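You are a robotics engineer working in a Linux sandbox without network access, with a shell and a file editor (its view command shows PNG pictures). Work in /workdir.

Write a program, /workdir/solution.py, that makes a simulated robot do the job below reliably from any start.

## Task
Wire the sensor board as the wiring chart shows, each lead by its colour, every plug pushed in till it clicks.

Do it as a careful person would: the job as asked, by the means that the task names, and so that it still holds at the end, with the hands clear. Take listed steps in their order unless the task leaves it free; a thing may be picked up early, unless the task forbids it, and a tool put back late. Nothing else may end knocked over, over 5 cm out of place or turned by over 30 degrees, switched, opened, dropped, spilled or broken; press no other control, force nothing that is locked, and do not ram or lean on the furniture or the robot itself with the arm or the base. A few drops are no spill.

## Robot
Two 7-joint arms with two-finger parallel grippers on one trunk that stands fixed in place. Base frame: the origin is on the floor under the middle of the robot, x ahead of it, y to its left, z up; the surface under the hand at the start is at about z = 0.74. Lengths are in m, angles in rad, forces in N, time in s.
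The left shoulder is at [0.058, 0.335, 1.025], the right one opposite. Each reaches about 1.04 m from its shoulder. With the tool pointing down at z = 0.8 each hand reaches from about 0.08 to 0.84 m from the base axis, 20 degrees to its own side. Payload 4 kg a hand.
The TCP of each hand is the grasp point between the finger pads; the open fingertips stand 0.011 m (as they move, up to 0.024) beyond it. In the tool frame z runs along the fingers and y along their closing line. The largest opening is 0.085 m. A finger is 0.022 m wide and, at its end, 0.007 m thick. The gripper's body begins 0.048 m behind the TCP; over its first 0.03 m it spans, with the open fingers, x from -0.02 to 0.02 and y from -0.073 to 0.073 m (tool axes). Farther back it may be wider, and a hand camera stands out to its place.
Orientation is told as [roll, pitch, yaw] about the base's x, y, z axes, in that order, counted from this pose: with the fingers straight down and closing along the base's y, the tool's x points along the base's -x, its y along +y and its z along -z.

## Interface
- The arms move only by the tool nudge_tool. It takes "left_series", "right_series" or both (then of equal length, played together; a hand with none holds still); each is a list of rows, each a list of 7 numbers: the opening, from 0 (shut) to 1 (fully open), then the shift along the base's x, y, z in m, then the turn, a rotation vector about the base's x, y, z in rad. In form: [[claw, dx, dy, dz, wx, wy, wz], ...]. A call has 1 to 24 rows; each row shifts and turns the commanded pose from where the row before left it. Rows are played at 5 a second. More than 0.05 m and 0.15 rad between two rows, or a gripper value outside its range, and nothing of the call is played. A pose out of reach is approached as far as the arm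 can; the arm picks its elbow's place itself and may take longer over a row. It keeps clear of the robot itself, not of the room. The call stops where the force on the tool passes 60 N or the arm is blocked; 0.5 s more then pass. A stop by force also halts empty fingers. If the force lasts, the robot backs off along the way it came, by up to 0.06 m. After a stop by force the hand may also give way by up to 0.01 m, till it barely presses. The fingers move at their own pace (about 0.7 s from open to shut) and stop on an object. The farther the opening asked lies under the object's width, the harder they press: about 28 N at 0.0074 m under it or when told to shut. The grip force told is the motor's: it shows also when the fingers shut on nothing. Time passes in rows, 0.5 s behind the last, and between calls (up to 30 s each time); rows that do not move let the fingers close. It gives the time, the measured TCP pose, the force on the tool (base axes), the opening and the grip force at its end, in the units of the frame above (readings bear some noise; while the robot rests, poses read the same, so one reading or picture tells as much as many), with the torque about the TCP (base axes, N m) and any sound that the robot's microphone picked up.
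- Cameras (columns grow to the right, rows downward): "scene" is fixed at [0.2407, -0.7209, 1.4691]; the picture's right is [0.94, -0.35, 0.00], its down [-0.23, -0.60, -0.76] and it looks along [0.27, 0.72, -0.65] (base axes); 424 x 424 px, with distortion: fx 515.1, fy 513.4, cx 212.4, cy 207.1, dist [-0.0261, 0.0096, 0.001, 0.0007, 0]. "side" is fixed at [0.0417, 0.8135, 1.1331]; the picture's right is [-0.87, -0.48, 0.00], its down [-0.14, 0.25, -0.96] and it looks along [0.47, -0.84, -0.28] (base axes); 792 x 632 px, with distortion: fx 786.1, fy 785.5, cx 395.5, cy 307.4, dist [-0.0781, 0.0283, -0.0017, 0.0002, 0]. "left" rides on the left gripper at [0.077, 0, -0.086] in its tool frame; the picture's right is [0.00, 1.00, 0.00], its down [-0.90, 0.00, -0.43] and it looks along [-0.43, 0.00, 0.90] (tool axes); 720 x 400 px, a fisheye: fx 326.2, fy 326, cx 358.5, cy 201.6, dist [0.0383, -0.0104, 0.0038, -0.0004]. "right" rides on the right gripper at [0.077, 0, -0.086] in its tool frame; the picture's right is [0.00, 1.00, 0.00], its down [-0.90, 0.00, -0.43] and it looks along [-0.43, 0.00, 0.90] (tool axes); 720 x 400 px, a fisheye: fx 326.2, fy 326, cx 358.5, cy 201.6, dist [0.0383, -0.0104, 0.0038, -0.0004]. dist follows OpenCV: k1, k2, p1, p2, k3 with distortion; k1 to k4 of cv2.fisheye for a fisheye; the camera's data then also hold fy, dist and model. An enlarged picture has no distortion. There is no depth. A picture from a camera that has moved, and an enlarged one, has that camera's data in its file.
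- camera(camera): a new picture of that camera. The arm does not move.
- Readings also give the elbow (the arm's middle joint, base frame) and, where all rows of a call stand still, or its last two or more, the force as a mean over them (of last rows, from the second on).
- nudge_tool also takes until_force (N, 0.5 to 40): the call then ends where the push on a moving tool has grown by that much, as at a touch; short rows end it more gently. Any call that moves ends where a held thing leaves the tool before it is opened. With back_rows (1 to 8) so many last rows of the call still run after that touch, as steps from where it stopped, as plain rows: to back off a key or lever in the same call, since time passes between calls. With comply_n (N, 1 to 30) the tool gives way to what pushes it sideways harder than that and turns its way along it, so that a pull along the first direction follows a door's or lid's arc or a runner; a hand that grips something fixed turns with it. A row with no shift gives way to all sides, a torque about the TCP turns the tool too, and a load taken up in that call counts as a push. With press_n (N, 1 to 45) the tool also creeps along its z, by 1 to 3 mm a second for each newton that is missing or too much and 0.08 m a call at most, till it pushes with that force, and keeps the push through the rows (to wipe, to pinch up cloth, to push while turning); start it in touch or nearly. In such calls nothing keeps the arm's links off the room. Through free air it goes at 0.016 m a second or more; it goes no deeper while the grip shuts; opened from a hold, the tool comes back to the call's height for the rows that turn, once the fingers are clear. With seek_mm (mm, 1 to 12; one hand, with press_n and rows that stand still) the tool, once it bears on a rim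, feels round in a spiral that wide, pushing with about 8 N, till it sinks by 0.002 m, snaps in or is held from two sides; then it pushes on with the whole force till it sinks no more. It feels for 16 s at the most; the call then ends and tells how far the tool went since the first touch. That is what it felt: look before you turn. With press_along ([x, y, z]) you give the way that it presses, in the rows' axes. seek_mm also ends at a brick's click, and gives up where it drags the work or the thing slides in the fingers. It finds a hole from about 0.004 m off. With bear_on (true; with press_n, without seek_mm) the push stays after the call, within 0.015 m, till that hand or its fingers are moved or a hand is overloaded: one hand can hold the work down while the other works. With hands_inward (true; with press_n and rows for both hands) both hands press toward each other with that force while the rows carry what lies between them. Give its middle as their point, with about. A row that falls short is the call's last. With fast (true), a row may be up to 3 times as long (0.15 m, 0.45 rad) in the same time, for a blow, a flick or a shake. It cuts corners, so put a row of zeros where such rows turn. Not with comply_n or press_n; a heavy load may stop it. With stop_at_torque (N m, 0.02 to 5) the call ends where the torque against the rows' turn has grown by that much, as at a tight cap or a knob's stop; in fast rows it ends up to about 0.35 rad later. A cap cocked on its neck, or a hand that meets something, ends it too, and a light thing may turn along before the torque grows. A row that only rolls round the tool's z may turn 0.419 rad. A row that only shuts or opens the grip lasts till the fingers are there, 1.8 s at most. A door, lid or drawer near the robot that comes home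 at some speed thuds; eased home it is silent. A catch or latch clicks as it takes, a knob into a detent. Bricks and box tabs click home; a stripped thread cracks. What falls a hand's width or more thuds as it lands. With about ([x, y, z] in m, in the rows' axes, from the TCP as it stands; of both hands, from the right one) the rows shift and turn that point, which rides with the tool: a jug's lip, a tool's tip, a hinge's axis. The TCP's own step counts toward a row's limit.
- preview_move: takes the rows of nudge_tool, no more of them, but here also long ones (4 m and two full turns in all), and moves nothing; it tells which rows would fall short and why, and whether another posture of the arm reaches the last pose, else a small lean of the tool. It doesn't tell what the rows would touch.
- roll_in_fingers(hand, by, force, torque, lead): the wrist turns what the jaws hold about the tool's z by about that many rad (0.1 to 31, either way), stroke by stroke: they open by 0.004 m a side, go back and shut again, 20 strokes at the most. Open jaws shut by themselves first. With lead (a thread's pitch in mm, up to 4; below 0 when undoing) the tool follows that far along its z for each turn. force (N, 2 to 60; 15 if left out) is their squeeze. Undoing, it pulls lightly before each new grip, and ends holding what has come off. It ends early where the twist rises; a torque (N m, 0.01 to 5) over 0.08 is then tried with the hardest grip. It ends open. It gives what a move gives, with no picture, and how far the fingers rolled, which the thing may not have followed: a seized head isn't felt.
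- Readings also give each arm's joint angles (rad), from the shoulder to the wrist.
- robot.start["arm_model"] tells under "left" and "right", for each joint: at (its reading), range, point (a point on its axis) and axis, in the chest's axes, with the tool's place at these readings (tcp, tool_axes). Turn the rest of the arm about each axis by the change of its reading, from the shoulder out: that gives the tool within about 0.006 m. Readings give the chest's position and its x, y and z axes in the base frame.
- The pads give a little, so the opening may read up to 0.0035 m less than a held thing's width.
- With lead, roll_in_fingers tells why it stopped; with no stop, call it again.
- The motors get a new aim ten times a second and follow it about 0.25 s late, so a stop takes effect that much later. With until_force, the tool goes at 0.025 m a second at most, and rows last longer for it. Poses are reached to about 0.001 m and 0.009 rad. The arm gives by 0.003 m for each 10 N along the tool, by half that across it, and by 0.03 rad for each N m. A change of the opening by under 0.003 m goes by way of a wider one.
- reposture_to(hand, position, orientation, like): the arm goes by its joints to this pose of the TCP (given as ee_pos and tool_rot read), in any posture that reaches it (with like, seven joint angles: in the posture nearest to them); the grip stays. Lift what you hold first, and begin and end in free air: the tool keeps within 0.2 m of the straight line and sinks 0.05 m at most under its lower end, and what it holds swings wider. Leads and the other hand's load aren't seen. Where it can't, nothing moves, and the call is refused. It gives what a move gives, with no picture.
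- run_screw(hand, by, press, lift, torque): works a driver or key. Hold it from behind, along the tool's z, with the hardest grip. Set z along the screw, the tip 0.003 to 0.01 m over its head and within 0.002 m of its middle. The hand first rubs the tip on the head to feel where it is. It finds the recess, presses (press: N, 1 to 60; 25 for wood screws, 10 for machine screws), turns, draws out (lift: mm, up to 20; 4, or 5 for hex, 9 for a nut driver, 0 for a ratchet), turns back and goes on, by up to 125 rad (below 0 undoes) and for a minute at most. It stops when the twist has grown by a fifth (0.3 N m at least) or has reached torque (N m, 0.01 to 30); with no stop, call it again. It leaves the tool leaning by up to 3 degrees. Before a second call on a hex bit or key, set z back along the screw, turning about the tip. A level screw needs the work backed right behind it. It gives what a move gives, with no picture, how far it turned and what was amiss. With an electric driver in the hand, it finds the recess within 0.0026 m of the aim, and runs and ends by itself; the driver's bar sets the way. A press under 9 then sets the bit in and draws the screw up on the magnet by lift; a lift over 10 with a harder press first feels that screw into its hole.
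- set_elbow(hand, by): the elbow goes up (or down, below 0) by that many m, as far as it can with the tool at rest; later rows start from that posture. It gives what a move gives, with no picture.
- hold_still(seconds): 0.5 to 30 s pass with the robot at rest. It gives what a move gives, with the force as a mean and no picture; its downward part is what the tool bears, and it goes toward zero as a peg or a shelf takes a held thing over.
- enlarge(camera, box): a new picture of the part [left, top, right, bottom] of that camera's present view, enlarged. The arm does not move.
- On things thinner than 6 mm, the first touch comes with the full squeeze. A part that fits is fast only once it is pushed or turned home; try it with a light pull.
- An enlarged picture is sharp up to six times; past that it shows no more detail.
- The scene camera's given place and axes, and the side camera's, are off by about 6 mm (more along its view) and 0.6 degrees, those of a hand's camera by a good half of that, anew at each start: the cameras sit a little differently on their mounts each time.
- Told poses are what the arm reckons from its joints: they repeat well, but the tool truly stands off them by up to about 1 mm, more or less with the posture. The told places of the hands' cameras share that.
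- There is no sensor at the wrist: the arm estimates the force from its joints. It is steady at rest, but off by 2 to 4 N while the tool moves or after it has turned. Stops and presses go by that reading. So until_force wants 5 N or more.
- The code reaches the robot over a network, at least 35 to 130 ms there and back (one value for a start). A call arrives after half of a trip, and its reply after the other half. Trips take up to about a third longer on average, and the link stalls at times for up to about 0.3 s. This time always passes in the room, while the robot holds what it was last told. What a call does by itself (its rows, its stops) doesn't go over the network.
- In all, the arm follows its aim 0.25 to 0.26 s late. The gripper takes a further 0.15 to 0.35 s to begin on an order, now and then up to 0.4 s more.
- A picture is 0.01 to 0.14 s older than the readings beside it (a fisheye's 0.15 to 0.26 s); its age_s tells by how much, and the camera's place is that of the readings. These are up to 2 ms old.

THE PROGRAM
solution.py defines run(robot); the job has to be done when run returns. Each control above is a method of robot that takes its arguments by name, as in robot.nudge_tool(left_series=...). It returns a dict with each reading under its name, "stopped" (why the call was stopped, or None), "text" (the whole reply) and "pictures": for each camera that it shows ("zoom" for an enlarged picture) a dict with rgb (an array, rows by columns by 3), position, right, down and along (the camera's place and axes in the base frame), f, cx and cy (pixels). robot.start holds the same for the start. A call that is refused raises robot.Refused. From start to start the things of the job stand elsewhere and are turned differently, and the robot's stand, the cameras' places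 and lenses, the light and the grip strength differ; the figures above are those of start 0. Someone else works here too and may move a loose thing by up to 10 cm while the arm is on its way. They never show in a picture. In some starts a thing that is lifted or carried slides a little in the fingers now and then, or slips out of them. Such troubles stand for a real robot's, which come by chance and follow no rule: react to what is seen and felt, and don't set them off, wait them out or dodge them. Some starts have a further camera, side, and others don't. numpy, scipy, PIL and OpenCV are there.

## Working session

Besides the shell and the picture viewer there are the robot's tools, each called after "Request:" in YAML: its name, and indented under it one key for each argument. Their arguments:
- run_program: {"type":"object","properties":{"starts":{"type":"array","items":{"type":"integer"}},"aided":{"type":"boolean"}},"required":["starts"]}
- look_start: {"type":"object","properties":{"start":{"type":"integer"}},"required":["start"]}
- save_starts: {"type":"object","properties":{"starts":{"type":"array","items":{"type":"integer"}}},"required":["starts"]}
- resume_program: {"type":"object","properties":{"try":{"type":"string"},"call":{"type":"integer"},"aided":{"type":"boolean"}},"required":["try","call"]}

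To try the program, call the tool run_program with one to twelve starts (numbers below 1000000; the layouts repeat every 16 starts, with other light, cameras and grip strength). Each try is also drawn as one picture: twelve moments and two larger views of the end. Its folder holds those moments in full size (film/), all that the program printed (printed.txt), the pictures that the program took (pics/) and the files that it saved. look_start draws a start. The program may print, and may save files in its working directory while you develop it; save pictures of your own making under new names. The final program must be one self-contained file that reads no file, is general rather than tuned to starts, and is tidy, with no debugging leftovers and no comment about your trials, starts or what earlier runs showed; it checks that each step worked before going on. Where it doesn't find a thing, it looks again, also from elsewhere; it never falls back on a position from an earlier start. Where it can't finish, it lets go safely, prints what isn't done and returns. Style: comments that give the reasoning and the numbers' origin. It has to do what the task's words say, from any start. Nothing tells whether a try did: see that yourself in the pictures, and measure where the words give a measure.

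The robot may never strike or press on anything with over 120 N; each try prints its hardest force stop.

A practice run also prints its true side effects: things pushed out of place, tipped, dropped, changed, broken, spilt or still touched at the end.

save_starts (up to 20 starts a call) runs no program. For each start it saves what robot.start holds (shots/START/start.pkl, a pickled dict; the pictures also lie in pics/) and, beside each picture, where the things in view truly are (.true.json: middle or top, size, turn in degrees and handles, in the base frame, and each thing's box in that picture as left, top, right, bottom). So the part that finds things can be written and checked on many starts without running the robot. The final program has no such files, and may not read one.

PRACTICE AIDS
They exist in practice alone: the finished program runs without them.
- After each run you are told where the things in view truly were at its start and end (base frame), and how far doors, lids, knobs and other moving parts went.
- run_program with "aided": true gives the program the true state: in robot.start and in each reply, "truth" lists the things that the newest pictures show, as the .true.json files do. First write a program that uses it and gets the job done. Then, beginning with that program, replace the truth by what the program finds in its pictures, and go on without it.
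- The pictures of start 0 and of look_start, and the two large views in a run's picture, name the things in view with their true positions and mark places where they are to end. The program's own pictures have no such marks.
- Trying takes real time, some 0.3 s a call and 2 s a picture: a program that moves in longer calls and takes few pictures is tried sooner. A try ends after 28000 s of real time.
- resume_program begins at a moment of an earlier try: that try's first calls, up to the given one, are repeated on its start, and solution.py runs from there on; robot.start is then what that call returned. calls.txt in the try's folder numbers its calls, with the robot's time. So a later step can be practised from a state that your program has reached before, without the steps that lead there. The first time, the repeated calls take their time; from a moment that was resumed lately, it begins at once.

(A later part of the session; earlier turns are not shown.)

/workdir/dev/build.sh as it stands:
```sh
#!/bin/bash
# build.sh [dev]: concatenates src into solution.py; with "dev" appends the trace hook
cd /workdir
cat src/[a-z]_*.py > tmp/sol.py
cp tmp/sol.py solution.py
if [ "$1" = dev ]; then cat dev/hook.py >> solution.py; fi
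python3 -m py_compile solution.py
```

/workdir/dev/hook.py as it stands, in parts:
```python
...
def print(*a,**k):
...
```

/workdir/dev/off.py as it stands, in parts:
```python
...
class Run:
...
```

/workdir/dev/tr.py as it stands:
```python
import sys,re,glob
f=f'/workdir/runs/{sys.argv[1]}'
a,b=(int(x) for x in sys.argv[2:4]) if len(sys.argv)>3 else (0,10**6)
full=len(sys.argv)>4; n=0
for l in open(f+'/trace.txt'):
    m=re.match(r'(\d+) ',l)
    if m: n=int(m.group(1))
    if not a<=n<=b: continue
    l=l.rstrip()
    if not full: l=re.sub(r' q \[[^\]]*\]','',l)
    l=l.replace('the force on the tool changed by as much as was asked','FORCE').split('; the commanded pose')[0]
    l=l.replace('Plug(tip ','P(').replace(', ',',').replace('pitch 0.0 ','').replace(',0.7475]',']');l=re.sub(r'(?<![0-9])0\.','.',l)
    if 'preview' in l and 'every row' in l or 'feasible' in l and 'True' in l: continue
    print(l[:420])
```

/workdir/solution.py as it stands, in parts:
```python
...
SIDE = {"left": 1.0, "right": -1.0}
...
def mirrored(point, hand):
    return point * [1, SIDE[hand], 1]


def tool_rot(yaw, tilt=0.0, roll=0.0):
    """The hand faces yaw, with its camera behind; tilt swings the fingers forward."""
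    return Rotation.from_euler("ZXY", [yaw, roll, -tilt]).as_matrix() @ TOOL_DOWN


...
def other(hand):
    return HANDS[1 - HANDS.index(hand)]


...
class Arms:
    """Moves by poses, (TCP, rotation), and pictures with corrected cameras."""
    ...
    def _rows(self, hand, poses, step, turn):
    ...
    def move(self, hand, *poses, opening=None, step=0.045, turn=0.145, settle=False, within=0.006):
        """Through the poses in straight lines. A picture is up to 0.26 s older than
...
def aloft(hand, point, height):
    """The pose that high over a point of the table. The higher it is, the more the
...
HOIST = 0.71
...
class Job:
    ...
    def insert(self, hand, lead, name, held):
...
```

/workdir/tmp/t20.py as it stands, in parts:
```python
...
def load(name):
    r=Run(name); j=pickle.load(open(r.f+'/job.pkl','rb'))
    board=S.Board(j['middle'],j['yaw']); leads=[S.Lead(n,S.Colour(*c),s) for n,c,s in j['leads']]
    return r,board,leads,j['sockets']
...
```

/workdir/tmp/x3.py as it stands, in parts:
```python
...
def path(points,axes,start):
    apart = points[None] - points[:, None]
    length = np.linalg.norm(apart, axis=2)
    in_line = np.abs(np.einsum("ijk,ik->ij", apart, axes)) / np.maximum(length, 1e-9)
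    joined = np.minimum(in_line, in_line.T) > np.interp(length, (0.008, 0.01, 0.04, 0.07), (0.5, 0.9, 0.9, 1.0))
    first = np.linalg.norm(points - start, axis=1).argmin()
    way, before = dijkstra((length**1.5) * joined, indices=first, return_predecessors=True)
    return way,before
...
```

View /workdir/tmp/m2.png

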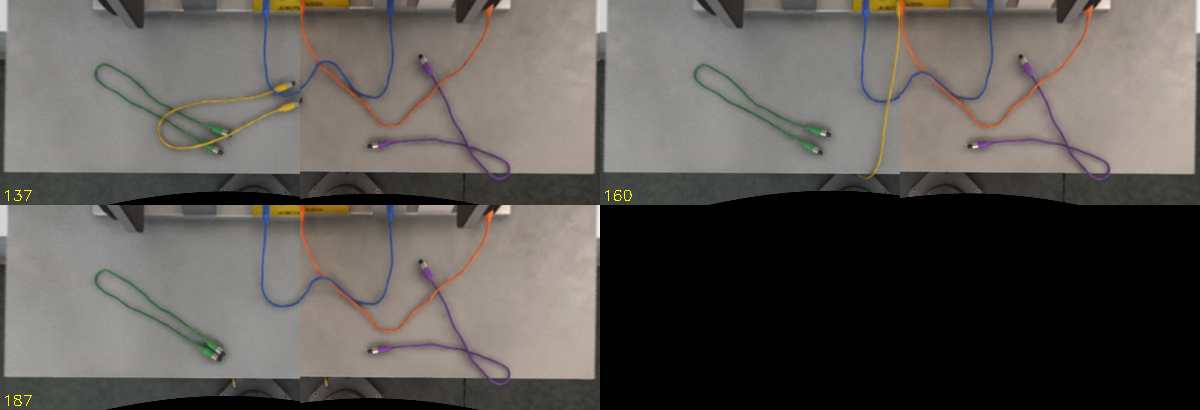

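View /workdir/tmp/m.png

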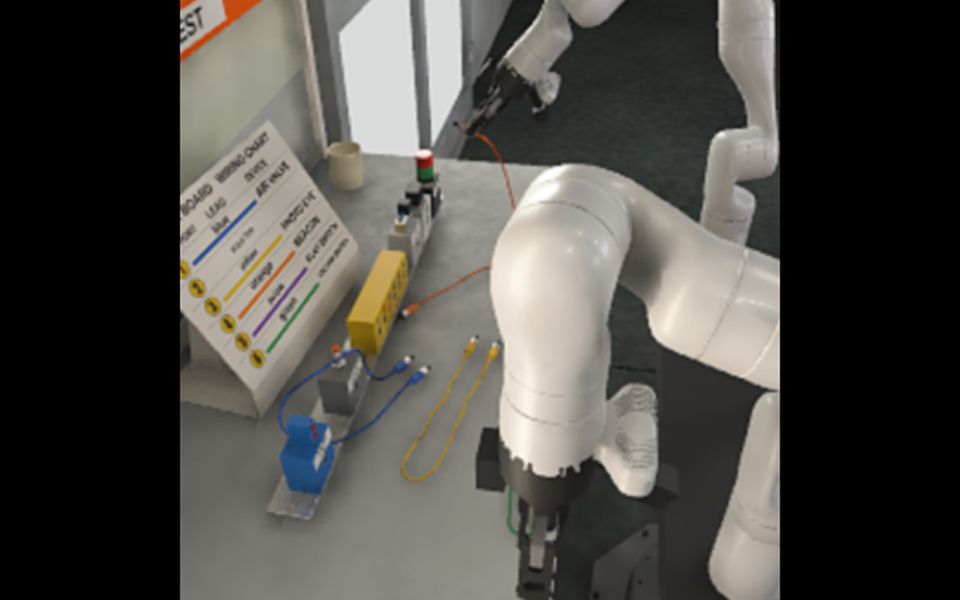

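```bash
cd /workdir; cat > tmp/z3.py <<'EOF'
"""planned and real landing of the twin plug"""
import os,re,pickle,numpy as np,sys,collections
sys.path[:0]=['/workdir/tmp']
rows=[]
for n in sorted(os.listdir('runs')):
    if n[:3] not in sys.argv[1:] or not os.path.exists(f'runs/{n}/job.pkl'): continue
    j=pickle.load(open(f'runs/{n}/job.pkl','rb')); mid=j['middle']
    L=open(f'runs/{n}/trace.txt').read().split('\n')
    for k,l in enumerate(L):
        m=re.match(r'## plug_in \[(\w+), lead (\d), Plug\(tip (\[.*?\]) yaw (\S+).*?\), (.*?), \[(\[.*?\]), (\[.*?\])',l)
        if not m: continue
        e=next((q for q in range(k+1,len(L)) if L[q].startswith(('   > table','## plug_in'))),None)
        if e is None or not L[e].startswith('   > table'): continue
        seg=' '.join(L[k:e])
        if 'clicked' not in seg or 'caught' in seg: continue
        land=np.array(eval(m.group(7))); foot=np.array(eval(m.group(6))); tip=np.array(eval(m.group(3)))
        t=re.search(m.group(2)+r': (-?\d+)/(-?\d+)/(-?\d+)',L[e])
        act=tuple(map(int,t.groups())) if t else None
        nxt=' '.join(L[e:next((q for q in range(e+1,len(L)) if L[q].startswith('   > table')),len(L))])
        if act and ('plainly' in nxt or act[0]<22): act=None
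        rows.append((m.group(2),'p' if m.group(5).startswith('port') else 'd',m.group(1)[0],int(1000*(mid[0]-land[0])),int(1000*(land[1]-mid[1])),act,int(1000*(foot[1]-mid[1])),n[:3]+'/'+n[9:],round(mid[0],2),int(m.group(4))))
pickle.dump(rows,open('tmp/z3.pkl','wb'))
g=collections.defaultdict(list)
for r in rows: g[r[:3]].append(r)
for k in sorted(g):
    a=g[k]; ok=[r for r in a if r[5]]
    f=np.array([r[5][0] for r in ok]); dl=np.array([r[5][1]-r[4] for r in ok])
    print(k,len(a),'lost',len(a)-len(ok),'plan',np.median([r[3] for r in a]),np.percentile([r[4] for r in a],[10,50,90]).round(),'front',np.percentile(f,[5,25,50,75,95]).round() if len(f) else '','dleft',np.percentile(dl,[5,50,95]).round() if len(f) else '')
print([r for r in rows if not r[5]])
EOF
python3 tmp/z3.py 021 022 024 028 029 030
grep -h '> table' runs/02[2489]*/trace.txt runs/030*/trace.txt | grep -o '[0-9]: [^|]*' | awk '{for(i=2;i<=NF;i++){split($i,a,"/"); if(a[1]<30) print $1,$i}}' | sort | uniq -c | sort -k2,2 -k1,1nr | awk '{printf "%s×%s%s  ",$1,$2,$3}'
```

```text
('1', 'd', 'l') 43 lost 0 plan 159.0 [260. 279. 299.] front [ 54. 125. 155. 198. 222.] dleft [-217. -101.    4.]
('1', 'd', 'r') 1 lost 0 plan 160.0 [279. 279. 279.] front [144. 144. 144. 144. 144.] dleft [-226. -226. -226.]
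('1', 'p', 'l') 3 lost 0 plan 160.0 [-35. -20. -20.] front [126. 139. 155. 166. 174.] dleft [ 9. 57. 77.]
('1', 'p', 'r') 12 lost 1 plan 158.0 [-400. -400. -382.] front [116. 154. 170. 191. 226.] dleft [ -4. 135. 193.]
('3', 'p', 'l') 63 lost 7 plan 130.0 [499. 499. 500.] front [ 53. 130. 156. 188. 274.] dleft [-326. -136.  -63.]
('4', 'p', 'r') 59 lost 9 plan 129.0 [-500. -500. -499.] front [ 36. 122. 156. 186. 239.] dleft [ 48. 114. 341.]
('5', 'd', 'l') 3 lost 0 plan 130.0 [-240. -239. -208.] front [152. 158. 165. 198. 224.] dleft [ 45.  77. 117.]
('5', 'd', 'r') 34 lost 1 plan 129.0 [-260. -259. -226.] front [112. 127. 144. 168. 233.] dleft [-14.  51. 133.]
('5', 'p', 'l') 27 lost 3 plan 160.0 [419. 419. 420.] front [106. 158. 168. 182. 216.] dleft [-163.  -98.  -36.]
('6', 'd', 'l') 14 lost 1 plan 145.0 [  0. 190. 233.] front [ 82. 133. 146. 170. 182.] dleft [-150. -118.  -33.]
('6', 'd', 'r') 9 lost 0 plan 160.0 [175. 199. 199.] front [108. 126. 165. 182. 211.] dleft [-146.  -83.  -17.]
('6', 'p', 'l') 3 lost 0 plan 160.0 [-179.  139.  204.] front [169. 172. 176. 179. 181.] dleft [-133.  -26.   49.]
('6', 'p', 'r') 40 lost 6 plan 159.0 [-500. -500. -499.] front [ 96. 138. 167. 190. 227.] dleft [ 39. 113. 193.]
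[('6', 'p', 'r', 160, -499, None, 262, '021/105', np.float64(0.61), -90), ('3', 'p', 'l', 129, 500, None, 352, '021/105', np.float64(0.61), -114), ('5', 'p', 'l', 159, 420, None, -246, '021/105', np.float64(0.61), 72), ('5', 'd', 'r', 159, -220, None, -221, '022/113', np.float64(0.71), 114), ('4', 'p', 'r', 131, -499, None, -42, '022/114', np.float64(0.71), 78), ('4', 'p', 'r', 127, -500, None, -387, '022/116', np.float64(0.61), 90), ('4', 'p', 'r', 130, -499, None, -147, '022/122', np.float64(0.66), -54), ('3', 'p', 'l', 130, 499, None, 442, '022/123', np.float64(0.61), -78), ('5', 'p', 'l', 159, 420, None, -220, '024/108', np.float64(0.56), 60), ('4', 'p', 'r', 126, -500, None, -357, '024/112', np.float64(0.56), 114), ('5', 'p', 'l', 159, 420, None, -62, '024/124', np.float64(0.56), 72), ('6', 'p', 'r', 157, -500, None, -66, '024/126', np.float64(0.61), 78), ('1', 'p', 'r', 159, -400, None, 263, '024/127', np.float64(0.66), -120), ('3', 'p', 'l', 131, 499, None, 331, '024/129', np.float64(0.71), -108), ('4', 'p', 'r', 131, -499, None, 100, '024/130', np.float64(0.71), 72), ('4', 'p', 'r', 127, -500, None, -434, '028/135', np.float64(0.61), 60), ('6', 'p', 'r', 159, -500, None, 329, '028/143', np.float64(0.66), -90), ('3', 'p', 'l', 130, 499, None, 354, '028/143', np.float64(0.66), -102), ('3', 'p', 'l', 130, 499, None, 290, '029/149', np.float64(0.71), -66), ('4', 'p', 'r', 127, -500, None, -430, '029/151', np.float64(0.61), 60), ('6', 'p', 'r', 160, -499, None, 261, '029/153', np.float64(0.61), -84), ('3', 'p', 'l', 131, 499, None, -8, '029/157', np.float64(0.66), -108), ('6', 'd', 'l', 159, 19, None, 386, '030/160', np.float64(0.56), -90), ('4', 'p', 'r', 126, -500, None, -343, '030/163', np.float64(0.61), 66), ('3', 'p', 'l', 133, 499, None, 309, '030/163', np.float64(0.61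), -72), ('4', 'p', 'r', 130, -499, None, -357, '030/166', np.float64(0.61), 102), ('6', 'p', 'r', 160, -499, None, 260, '030/166', np.float64(0.61), -60), ('6', 'p', 'r', 158, -500, None, 224, '030/168', np.float64(0.71), -150)]
1×1:24/141/-36  1×1:27/143/-30  1×3:12/3/-132  1×3:13/-2/-138  1×3:14/1/-150  1×3:17/-2/-156  1×3:19/-1/-156  1×4:10/-116/72  1×4:10/-117/72  1×4:12/-117/78  1×4:12/-437/-60  1×4:13/-118/78  1×4:13/-235/90  1×4:13/-436/-66  1×4:14/-0/162  1×4:14/-3/156  1×4:21/-390/-54  1×4:24/-144/48  1×4:27/-167/90  1×4:27/-168/96  1×4:27/-70/72  1×4:28/-166/96  1×4:28/-168/96  1×4:28/28/36  1×5:17/-132/36  1×5:24/-128/48  1×5:24/-232/-66  1×5:25/-128/48  1×5:7/-74/0  3×6:12/-462/-48  1×6:14/-462/-48  1×6:15/-460/-48  
```

```bash
cd /workdir; python3 dev/tr.py 030_start166 20 46 | cut -c1-170 | grep -v extr; cat dev/resume.py; python3 - <<'EOF'
import pickle,json,glob
for r in ('030_start166','030_start163','029_start151','030_start159'):
    print(r,[ (f.split('/')[-1], json.load(open(f))['position']) for f in sorted(glob.glob(f'runs/{r}/pics/000_s*.json'))])
EOF
```

```text
20 nudge l t58 [.3203,.5606,1.0996] [.0,-.0,.0] F [1.1,-.5,.8] op .0851
22 nudge r t63 [.5179,-.0771,.822] [-.0,-.23,1.78] F [.2,3.8,-2.2] op .0367
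23 enlarge r
   > fit_lying_plug  = P([.5074,-.0383] yaw 102 sc 1.00)
   > clutter 1 ooo
24 nudge r t65 [.5179,-.0772,.8222] [-.0,-.23,1.78] F [.0,3.7,-2.2] op .0216
25 nudge r t66 [.5153,-.0758,.7885] [-.0,-.23,1.78] F [.8,2.4,-1.6] op .0216
26 nudge r t68 [.5159,-.0767,.7657] [-.0,-.23,1.78] F [-.9,-1.0,.4] op .0216
## squeeze [right,lead 4,H([.515,-.072] yaw 102 s .034)]
27 nudge r t69 [.5166,-.076,.7661] [-.0,-.23,1.78] F [-.6,-.6,.4] op .0147
28 nudge r t74 [.4892,-.2955,1.048] [.0,-.66,.09] F [-2.8,-1.2,-.4] op .0152
29 nudge r t80 [.4805,-.4566,1.4155] [.01,-1.19,-.29] F [-3.9,-4.3,-.7] op .0152
30 nudge r t85 [.4941,-.0468,.9298] [-.0,-.38,.1] F [-1.9,-2.6,1.6] op .0147
31 nudge r t87 [.5093,-.0174,.823] [.0,-.23,-.0] F [-1.3,-3.1,2.6] op .0147
32 enlarge r
   > fit_held_plug  = P([.5496,-.0172,.8051] yaw -0 pitch 1.0 sc 1.00)
   > sockets [(-1.4,-.5,.94)]
33 nudge r t89 [.5663,-.0178,.8082] [.0,-.22,.0] F [-2.4,-1.7,3.9] op .0147
34 nudge r t92 [.582,-.0173,.8085] [.0,-.2,.0] F [-.2,-2.6,-2.1] op .0147 heard: snap stopped in row 9 (right hand): FORCE
PRINT lead 4: clicked into port 4.
35 nudge r t93 [.5825,-.0176,.8085] [.0,-.21,.0] F [.8,-1.9,-2.5] op .0211
36 nudge r t94 [.5745,-.0182,.8472] [.0,-.21,.0] F [1.6,-2.0,-3.1] op .0211
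37 nudge r t96 [.5543,-.0179,.9381] [-.0,-.22,.0] F [.2,-1.6,-4.2] op .0363
38 nudge r t98 [.367,-.1579,1.0635] [-.0,.0,-.0] F [.1,-.2,-3.2] op .0851
39 camera r
40 nudge l t101 [.3675,.1611,1.0633] [.0,-.0,.0] F [1.3,1.5,2.1] op .0851
41 camera l
   > table 1: 92/138/-108 54/124/-108 | 3: 195/32/-72 156/44/-72 | 4: 247/-70/138 | 5: 219/-67/108 258/-80/108 | 6: 276/179/-60 312/157/-60
## shift [lead 4,P([.339,-.047] yaw 138 sc .89)]
42 nudge l t109 [.3203,.5598,1.1002] [-.0,.01,-.0] F [1.2,-1.0,.4] op .0851
44 nudge r t114 [.3362,-.0452,.8207] [.01,-.0,2.41] F [2.5,3.2,-4.7] op .0367
45 enlarge r
   > fit_lying_plug  = None
PRINT Setback: no plug of lead 4 is plainly there.
## recover []
46 nudge r t115 [.3372,-.0446,.861] [.0,.0,2.4] F [2.7,3.0,-4.4] op .0367
# resume.py RUN CALL: dev build that takes the job up after that trace call (a nudge with both hands empty)
import sys,re,subprocess; sys.path.insert(0,'/workdir/dev')
subprocess.run(['/workdir/dev/build.sh','dev'])
from off import *
name,call=sys.argv[1],int(sys.argv[2]); r=Run(name); j=pickle.load(open(r.f+'/job.pkl','rb'))
lines=open(r.f+'/trace.txt').read().split('\n')
nums=[int(l.split()[0]) for l in lines if l[:1].isdigit() and l.split()[0].isdigit() and 'REFUSED' not in l]
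plugged={}; n=0
for l in lines:
    m=re.match(r'(\d+) ',l)
    if m: n=int(m.group(1))
    if n>call: break
    m=re.match(r'PRINT .*clicked into (.*)\.',l)
    if m:
        _,kw,rep=r.log[nums.index(n)+1]; h='left' if 'left_series' in kw else 'right'
        plugged[m.group(1)]=(h,rep[h+'_ee_pos'],rpy(rep[h+'_tool_rot']).tolist())
    m=re.match(r'PRINT .*come out of (.*)\.',l)
    if m: plugged.pop(m.group(1))
D=dict(grey={h:r.grey[h].tolist() for h in S.HANDS},off={h:r.off[h].tolist() for h in S.HANDS},middle=j['middle'].tolist(),yaw=j['yaw'],leads=j['leads'],sockets={k:v.tolist() for k,v in j['sockets'].items()},plugged=plugged)
open('/workdir/solution.py','a').write(f'''
_D={D!r}
def _run(robot):
    robot.start=dict(robot.hold_still(seconds=0.5)); robot.start['pictures']={{h:robot.camera(camera=h)['pictures'][h] for h in HANDS}}
    arms=Arms(robot); arms.grey=_D['grey']; arms.offset={{h:np.array(v) for h,v in _D['off'].items()}}
    arms.opening={{h:min(arms.width(h),MAX_OPENING) for h in HANDS}}
    sv=Survey(arms); sv.board=Board(_D['middle'],_D['yaw']); sv.leads=[Lead(n,Colour(*c),s) for n,c,s in _D['leads']]; sv.sockets={{k:np.array(v) for k,v in _D['sockets'].items()}}
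    job=Job(arms,sv); job.plugged={{k:Seat(h,tool_angles(h,np.array(R))[2],sv.board.point(0,sv.board.leftward(np.array(t)+(SOCKET_Z-t[2])/R[2][2]*np.array(R)[:,2]),SOCKET_Z)) for k,(h,t,R) in _D['plugged'].items()}}
    done=job.wire(); job.withdraw(); print('done',done)
''')
030_start166 [('000_scene.json', [0.2108, 0.6128, 1.5583]), ('000_side.json', [0.0603, -0.769, 1.2484])]
030_start163 [('000_scene.json', [0.1697, -0.681, 1.5171]), ('000_side.json', [0.127, -1.2143, 1.1999])]
029_start151 [('000_scene.json', [0.1695, 0.7748, 1.4139]), ('000_side.json', [0.152, -0.7587, 1.2457])]
030_start159 [('000_scene.json', [0.3064, 0.9154, 1.6548]), ('000_side.json', [0.1473, 0.7299, 1.0839])]
```

```bash
cd /workdir; cat > tmp/mkfilm.py <<'EOF'
"""mkfilm.py RUN CALL NCALLS CHUNK: a solution.py that replays the next calls in chunks, filming with the other hand"""
import sys,subprocess; sys.path.insert(0,'/workdir/dev')
subprocess.run(['/workdir/dev/build.sh'])
from off import *
r=Run(sys.argv[1]); c=int(sys.argv[2]); n=int(sys.argv[3])
calls=[kw for name,kw,_ in r.log[c+1:c+1+n]]
hand='left' if 'left_series' in calls[0] else 'right'
rows=sum((kw[hand+'_series'] for kw in calls),[])
open('/workdir/solution.py','a').write(f'''
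def run(robot):
    hand={hand!r}; rows={np.round(rows,5).tolist()!r}; o=other(hand); arms=Arms(robot)
    arms.move(o,(mirrored(np.array([0.33,0.16,1.0]),o),tool_rot(-1.3*SIDE[o],0.85)),settle=True,within=0.05)
    for i in range(0,len(rows),{sys.argv[4]}):
        rep=robot.nudge_tool(**{{hand+'_series':rows[i:i+{sys.argv[4]}]}})
        print(i,rep[hand+'_ee_pos'],rep[hand+'_ft_force'],rep[hand+'_opening'],rep['stopped'])
        if rep['stopped']: return
        robot.camera(camera=o)
''')
EOF
python3 tmp/mkfilm.py 030_start159 28 1 3
```

```text
Traceback (most recent call last):
  File "/workdir/tmp/mkfilm.py", line 5, in <module>
    r=Run(sys.argv[1]); c=int(sys.argv[2]); n=int(sys.argv[3])
  File "/workdir/dev/off.py", line 8, in __init__
    s.f='/workdir/runs/'+folder.rstrip('/'); s.log=pickle.load(open(s.f+'/log.pkl','rb'))
                                                               ~~~~^^^^^^^^^^^^^^^^^^^^^
FileNotFoundError: [Errno 2] No such file or directory: '/workdir/runs/030_start159/log.pkl'
```

Request:
resume_program:
  try: "030_start159"
  call: 28

```text
start 159: the program crashed; ended at 74 s after 0 calls; force stops 0; side effects: sensor orange lead a is still touched; picture: runs/031_start159/film.png
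truly, at the start (base frame, m): yellow lead middle [0.513, 0.122, 0.743]; yellow plug middle [0.46, -0.04, 0.747], turned 169.0 degrees; yellow plug middle [0.502, -0.048, 0.747], turned 169.0 degrees; purple lead middle [0.404, -0.343, 0.743]; purple plug middle [0.373, -0.175, 0.747], turned -177.0 degrees; purple plug middle [0.415, -0.172, 0.747], turned -177.0 degrees; blue lead middle [0.671, 0.147, 0.789]; blue plug middle [0.578, 0.04, 0.747], turned -30.0 degrees; blue plug middle [0.613, 0.02, 0.747], turned -30.0 degrees; green lead middle [0.363, 0.184, 0.743]; green plug middle [0.345, 0.014, 0.747], turned -179.0 degrees; green plug middle [0.387, 0.015, 0.747], turned -179.0 degrees; orange lead middle [0.611, -0.289, 0.743]; orange plug middle [0.585, -0.12, 0.747], turned -178.0 degrees; orange plug middle [0.627, -0.119, 0.747], turned -179.0 degrees
truly, at the end (base frame, m): yellow lead middle [0.513, 0.122, 0.743]; yellow plug middle [0.46, -0.04, 0.747], turned 169.0 degrees; yellow plug middle [0.502, -0.048, 0.747], turned 169.0 degrees; purple lead middle [0.404, -0.343, 0.743]; purple plug middle [0.373, -0.175, 0.747], turned -177.0 degrees; purple plug middle [0.415, -0.172, 0.747], turned -177.0 degrees; blue lead middle [0.671, 0.147, 0.789]; blue plug middle [0.578, 0.04, 0.747], turned -30.0 degrees; blue plug middle [0.613, 0.02, 0.747], turned -30.0 degrees; green lead middle [0.363, 0.184, 0.743]; green plug middle [0.345, 0.014, 0.747], turned -179.0 degrees; green plug middle [0.387, 0.015, 0.747], turned -179.0 degrees; orange lead middle [0.504, -0.295, 0.821]; orange plug middle [0.563, -0.35, 1.026], turned -3.0 degrees; orange plug middle [0.639, -0.125, 0.748], turned 150.0 degrees
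Traceback (most recent call last):
  File "solution.py", line 2041, in run
    survey.make()
    ~~~~~~~~~~~^^
  File "solution.py", line 1409, in make
    guesses, ports = self.prepare(), None
                     ~~~~~~~~~~~~^^
  File "solution.py", line 1340, in prepare
    good = {hand: arms.calibrate(hand, start[hand]) for hand in HANDS}
                                       ~~~~~^^^^^^
KeyError: 'left'
```

```bash
cd /workdir; dev/build.sh; cat >> solution.py <<'EOF'

def run(robot):
    hand='right'; o='left'; arms=Arms(robot); arms.opening[hand]=0.0
    foot,landing=np.array([.5292,-.4276,.74]),np.array([.5289,-.6016,.7475])
    arms.move(o,(mirrored(np.array([0.4,0.1,1.0]),o),tool_rot(-1.0*SIDE[o],0.6)),settle=True,within=0.05)
    robot.camera(camera=o)
    rows=arms._rows(hand,[aloft(hand,foot,.36),aloft(hand,foot,HOIST),aloft(hand,landing,HOIST)],0.028,0.12)
    for i in range(0,len(rows),4):
        rep=robot.nudge_tool(right_series=rows[i:i+4])
        print(i,rep[hand+'_ee_pos'],rep[hand+'_ft_force'],rep[hand+'_opening'],rep['stopped'])
        if rep['stopped']: return
        robot.camera(camera=o)
EOF
python3 -m py_compile solution.py && echo ok
```

```text
ok
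```

Request:
resume_program:
  try: "030_start159"
  call: 28

```text
start 159: the program ran to its end; ended at 88 s after 14 calls; force stops 0; side effects: sensor orange lead a is still touched; picture: runs/032_start159/film.png
truly, at the start (base frame, m): yellow lead middle [0.513, 0.122, 0.743]; yellow plug middle [0.46, -0.04, 0.747], turned 169.0 degrees; yellow plug middle [0.502, -0.048, 0.747], turned 169.0 degrees; purple lead middle [0.404, -0.343, 0.743]; purple plug middle [0.373, -0.175, 0.747], turned -177.0 degrees; purple plug middle [0.415, -0.172, 0.747], turned -177.0 degrees; blue lead middle [0.671, 0.147, 0.789]; blue plug middle [0.578, 0.04, 0.747], turned -30.0 degrees; blue plug middle [0.613, 0.02, 0.747], turned -30.0 degrees; green lead middle [0.363, 0.184, 0.743]; green plug middle [0.345, 0.014, 0.747], turned -179.0 degrees; green plug middle [0.387, 0.015, 0.747], turned -179.0 degrees; orange lead middle [0.611, -0.289, 0.743]; orange plug middle [0.585, -0.12, 0.747], turned -178.0 degrees; orange plug middle [0.627, -0.119, 0.747], turned -179.0 degrees
truly, at the end (base frame, m): yellow lead middle [0.513, 0.122, 0.743]; yellow plug middle [0.46, -0.04, 0.747], turned 169.0 degrees; yellow plug middle [0.502, -0.048, 0.747], turned 169.0 degrees; purple lead middle [0.404, -0.343, 0.743]; purple plug middle [0.373, -0.175, 0.747], turned -177.0 degrees; purple plug middle [0.415, -0.172, 0.747], turned -177.0 degrees; blue lead middle [0.671, 0.147, 0.789]; blue plug middle [0.578, 0.04, 0.747], turned -30.0 degrees; blue plug middle [0.613, 0.02, 0.747], turned -30.0 degrees; green lead middle [0.363, 0.184, 0.743]; green plug middle [0.345, 0.014, 0.747], turned -179.0 degrees; green plug middle [0.387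, 0.015, 0.747], turned -179.0 degrees; orange lead middle [0.524, -0.634, 1.144]; orange plug middle [0.548, -0.612, 1.45], turned -12.0 degrees; orange plug middle [0.523, -0.704, 0.838], turned -9.0 degrees
0 [0.5286, -0.4274, 1.1002] [0.7, 2.9, -4.0] 0.0143 None
4 [0.5288, -0.4269, 1.2077] [0.1, 3.3, -3.9] 0.0143 None
8 [0.5288, -0.4278, 1.3155] [0.5, 3.7, -3.2] 0.0143 None
12 [0.529, -0.4275, 1.4229] [-0.7, 3.4, -2.7] 0.0143 None
16 [0.5286, -0.5025, 1.4495] [-0.2, 3.8, -2.0] 0.0143 None
20 [0.5287, -0.6016, 1.4501] [0.4, 4.0, -2.4] 0.0143 None
```

```bash
cd /workdir; cat > tmp/mont.py <<'EOF'
import sys,glob,cv2,numpy as np,os
fs=sorted([f for f in glob.glob(f'/workdir/runs/{sys.argv[1]}/pics/*.png') if '/000_' not in f],key=lambda f:int(os.path.basename(f).split('_')[0]))
c=int(sys.argv[2]); w=int(sys.argv[3]); a,b=(int(sys.argv[4]),int(sys.argv[5])) if len(sys.argv)>4 else (0,99)
ims=[]
for f in fs[a:b]:
    im=cv2.imread(f); im=cv2.resize(im,(w,int(w*im.shape[0]/im.shape[1])),interpolation=cv2.INTER_AREA); cv2.putText(im,os.path.basename(f)[:-4],(3,14),0,.5,(0,255,255),1); ims.append(im)
while len(ims)%c: ims.append(0*ims[0])
cv2.imwrite('/workdir/tmp/m.png',np.vstack([np.hstack(ims[i:i+c]) for i in range(0,len(ims),c)])); print(len(fs))
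EOF
python3 tmp/mont.py 032_start159 3 540 0 6; python3 tmp/mkfilm.py 030_start166 28 3 4
```

```text
7
```

View /workdir/tmp/m.png

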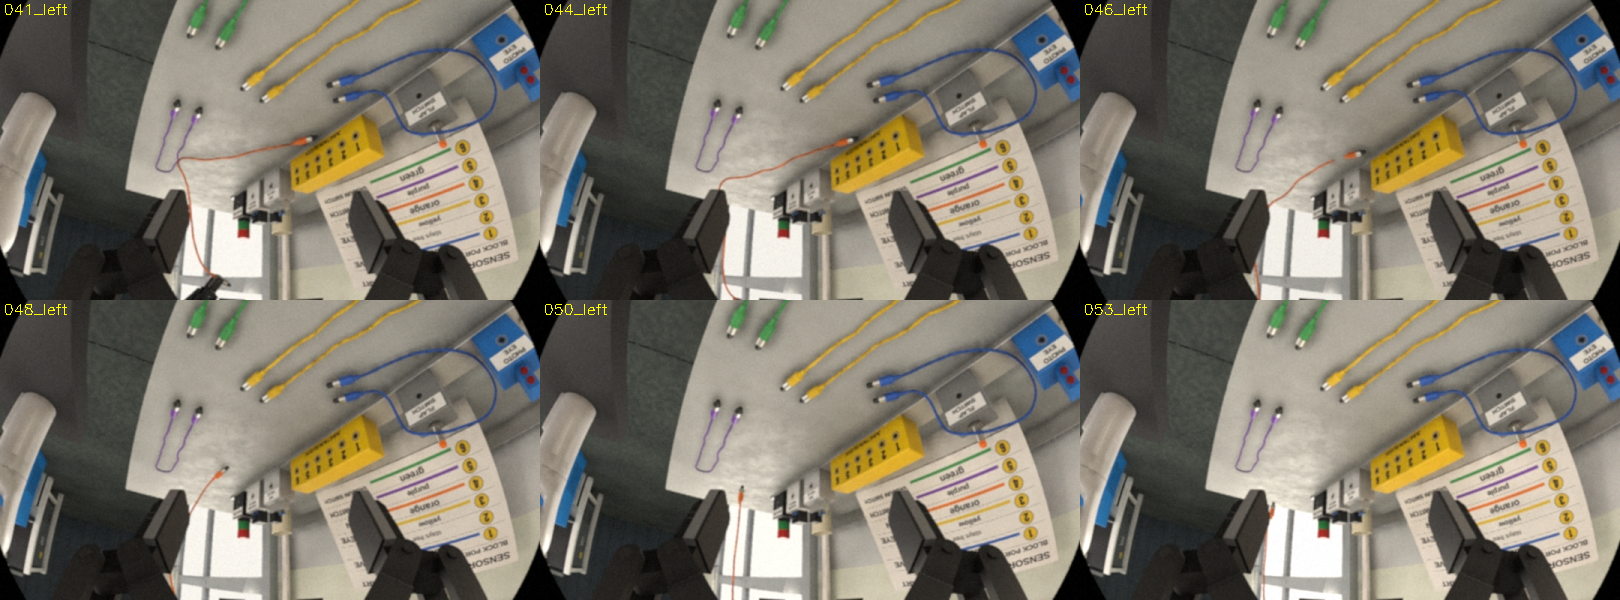

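Request:
resume_program:
  try: "030_start166"
  call: 28

```text
start 166: the program ran to its end; ended at 99 s after 29 calls; force stops 0; side effects: sensor orange lead a is still touched; picture: runs/033_start166/film.png
truly, at the start (base frame, m): yellow lead middle [0.389, 0.197, 0.743]; yellow plug middle [0.417, 0.029, 0.747], turned -164.0 degrees; yellow plug middle [0.458, 0.041, 0.747], turned -164.0 degrees; purple lead middle [0.429, -0.225, 0.743]; purple plug middle [0.351, -0.073, 0.747], turned -160.0 degrees; purple plug middle [0.391, -0.059, 0.747], turned -161.0 degrees; blue lead middle [0.552, 0.292, 0.743]; blue plug middle [0.518, 0.133, 0.747], turned -21.0 degrees; blue plug middle [0.557, 0.118, 0.747], turned -20.0 degrees; green lead middle [0.256, 0.315, 0.721]; green plug middle [0.302, 0.154, 0.747], turned -152.0 degrees; green plug middle [0.339, 0.175, 0.747], turned -151.0 degrees; orange lead middle [0.559, -0.226, 0.743]; orange plug middle [0.513, -0.065, 0.747], turned -168.0 degrees; orange plug middle [0.554, -0.056, 0.747], turned -168.0 degrees
truly, at the end (base frame, m): yellow lead middle [0.389, 0.197, 0.743]; yellow plug middle [0.417, 0.029, 0.747], turned -164.0 degrees; yellow plug middle [0.458, 0.041, 0.747], turned -164.0 degrees; purple lead middle [0.428, -0.225, 0.743]; purple plug middle [0.351, -0.073, 0.748], turned -160.0 degrees; purple plug middle [0.391, -0.059, 0.748], turned -162.0 degrees; blue lead middle [0.552, 0.292, 0.743]; blue plug middle [0.518, 0.133, 0.747], turned -21.0 degrees; blue plug middle [0.557, 0.118, 0.747], turned -20.0 degrees; green lead middle [0.256, 0.315, 0.721]; green plug middle [0.302, 0.154, 0.747], turned -152.0 degrees; green plug middle [0.339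, 0.175, 0.747], turned -151.0 degrees; orange lead middle [0.399, -0.084, 0.771]; orange plug middle [0.522, -0.017, 0.805], turned 85.0 degrees; orange plug middle [0.446, -0.31, 0.748], turned 10.0 degrees; wiring chart middle [0.835, 0.045, 0.903], turned -87.0 degrees
0 [0.479, -0.3573, 1.1276] [-2.7, -3.0, -1.3] 0.0152 None
4 [0.4791, -0.3569, 1.2348] [-3.2, -3.1, 0.5] 0.0147 None
8 [0.4794, -0.3575, 1.3427] [-2.4, -1.5, -0.1] 0.0147 None
12 [0.4792, -0.3566, 1.4499] [-4.6, -1.7, -0.2] 0.0147 None
16 [0.48, -0.4486, 1.4499] [-5.3, -3.1, 1.3] 0.0147 None
20 [0.4805, -0.4561, 1.4161] [-3.0, -3.8, -0.2] 0.0147 None
24 [0.4836, -0.3719, 1.3473] [-5.8, -2.0, 1.0] 0.0147 None
28 [0.4867, -0.2864, 1.2788] [-3.5, -3.9, 0.6] 0.0147 None
32 [0.4891, -0.2009, 1.2099] [-2.0, -3.3, 0.3] 0.0147 None
36 [0.4919, -0.1275, 1.1334] [-0.1, -2.4, 0.0] 0.0147 None
40 [0.4932, -0.0876, 1.0311] [-2.5, -0.9, 0.5] 0.0147 None
44 [0.4941, -0.0473, 0.9291] [-2.4, -1.1, 1.3] 0.0147 None
48 [0.5019, -0.0167, 0.838] [-1.6, -2.7, 0.5] 0.0147 None
52 [0.5093, -0.0173, 0.8232] [-1.2, -1.5, 1.3] 0.0147 None
```

```bash
cd /workdir; dev/build.sh dev; python3 tmp/mont.py 033_start166 4 450 2 14
```

```text
14
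```

View /workdir/tmp/m.png

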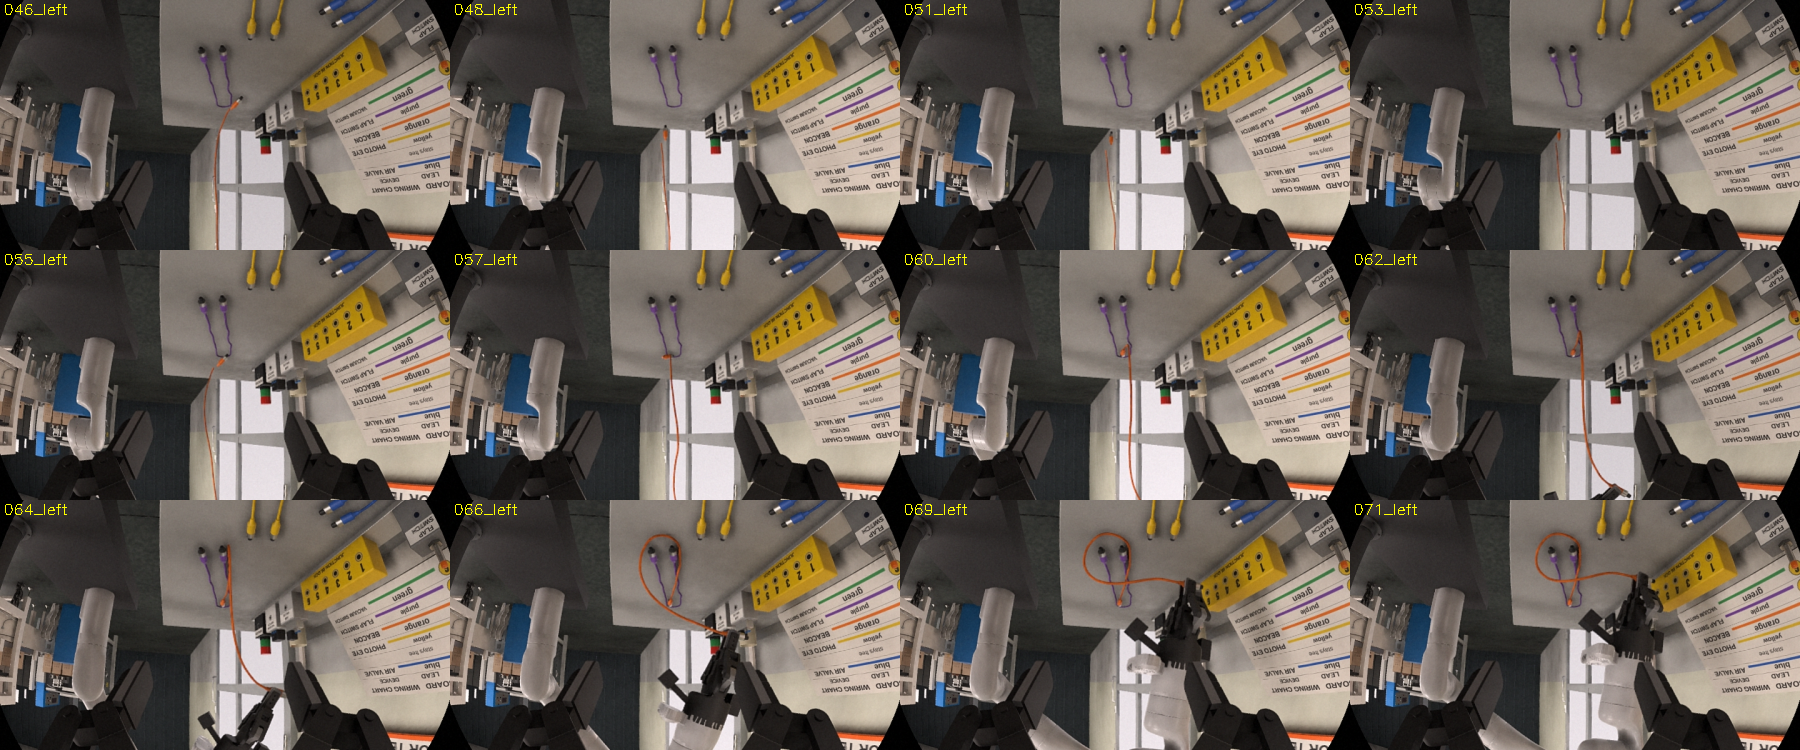

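```bash
cd /workdir; cat dev/tops.py | head -30; cat > tmp/z4.py <<'EOF'
import sys; sys.path[:0]=['/workdir/dev','/workdir/tmp']
from ov import *
import subprocess
rows=pickle.load(open('tmp/z3.pkl','rb')); out=[]
for r in rows:
    if r[5] or r[7][:3]<'028': continue
    n=r[7][:3]+'_start'+r[7][4:]
    L=open(f'runs/{n}/trace.txt').read().split('\n')
    k=next(i for i,l in enumerate(L) if l.startswith('PRINT lead '+r[0]+': clicked'))
    pl=[l for l in L[:k] if l.startswith('## plug_in')][-1]
    e=next(i for i in range(k,len(L)) if L[i].startswith('   > table'))
    c=int(L[e-1].split()[0])
    subprocess.run(['python3','dev/tops.py',n,'1',str(c-1),str(c+1)],capture_output=True)
    im=cv2.imread('tmp/m.png')[:205,:600].copy(); cv2.putText(im,f"{r[7]} L{r[0]} {pl[-8:]} foot {r[6]}",(60,200),0,.45,(0,255,255),1); out.append(im)
while len(out)%3: out.append(0*out[0])
cv2.imwrite('tmp/m.png',np.vstack([np.hstack(out[i:i+3]) for i in range(0,len(out),3)]))
EOF
python3 tmp/z4.py
```

```text
# tops.py RUN [cols]: stitched top view of every overview
import sys; sys.path[:0]=['/workdir/dev','/workdir/tmp']
from ov import *
ims=[]
last=None
for r,board,leads,sockets,plugged,views,n in steps(sys.argv[1]):
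    if len(sys.argv)>3 and not int(sys.argv[3])<=n<=int(sys.argv[4]): continue
    vs=sorted(views(),key=lambda v:-board.leftward(v.origin))
    area=S.sheet(board.point(-.03,.66,.742),-board.left,-board.inward,1.32,.45,.0022)
    half=area.shape[1]//2; parts=[]
    for v,a in zip(vs,(area[:,:half],area[:,half:])):
        p=v.project(a).astype(np.float32); im=cv2.remap(v.picture['rgb'],p[...,0],p[...,1],cv2.INTER_LINEAR); parts.append(np.clip(im*(140/np.mean(r.grey['left' if v is vs[0] else 'right'])),0,255).astype(np.uint8))
    im=np.ascontiguousarray(np.hstack(parts))
    if last is not None and np.abs(cv2.blur(im.astype(np.float32)-last,(3,3))).max(2).__gt__(40).sum()<60: continue
    last=im.astype(np.float32); cv2.putText(im,str(n),(2,200),0,.5,(255,255,0),1); ims.append(im)
c=int(sys.argv[2]) if len(sys.argv)>2 else 3
while len(ims)%c: ims.append(0*ims[0])
cv2.imwrite('/workdir/tmp/m.png',np.vstack([np.hstack(ims[i:i+c]) for i in range(0,len(ims),c)])[...,::-1])
```

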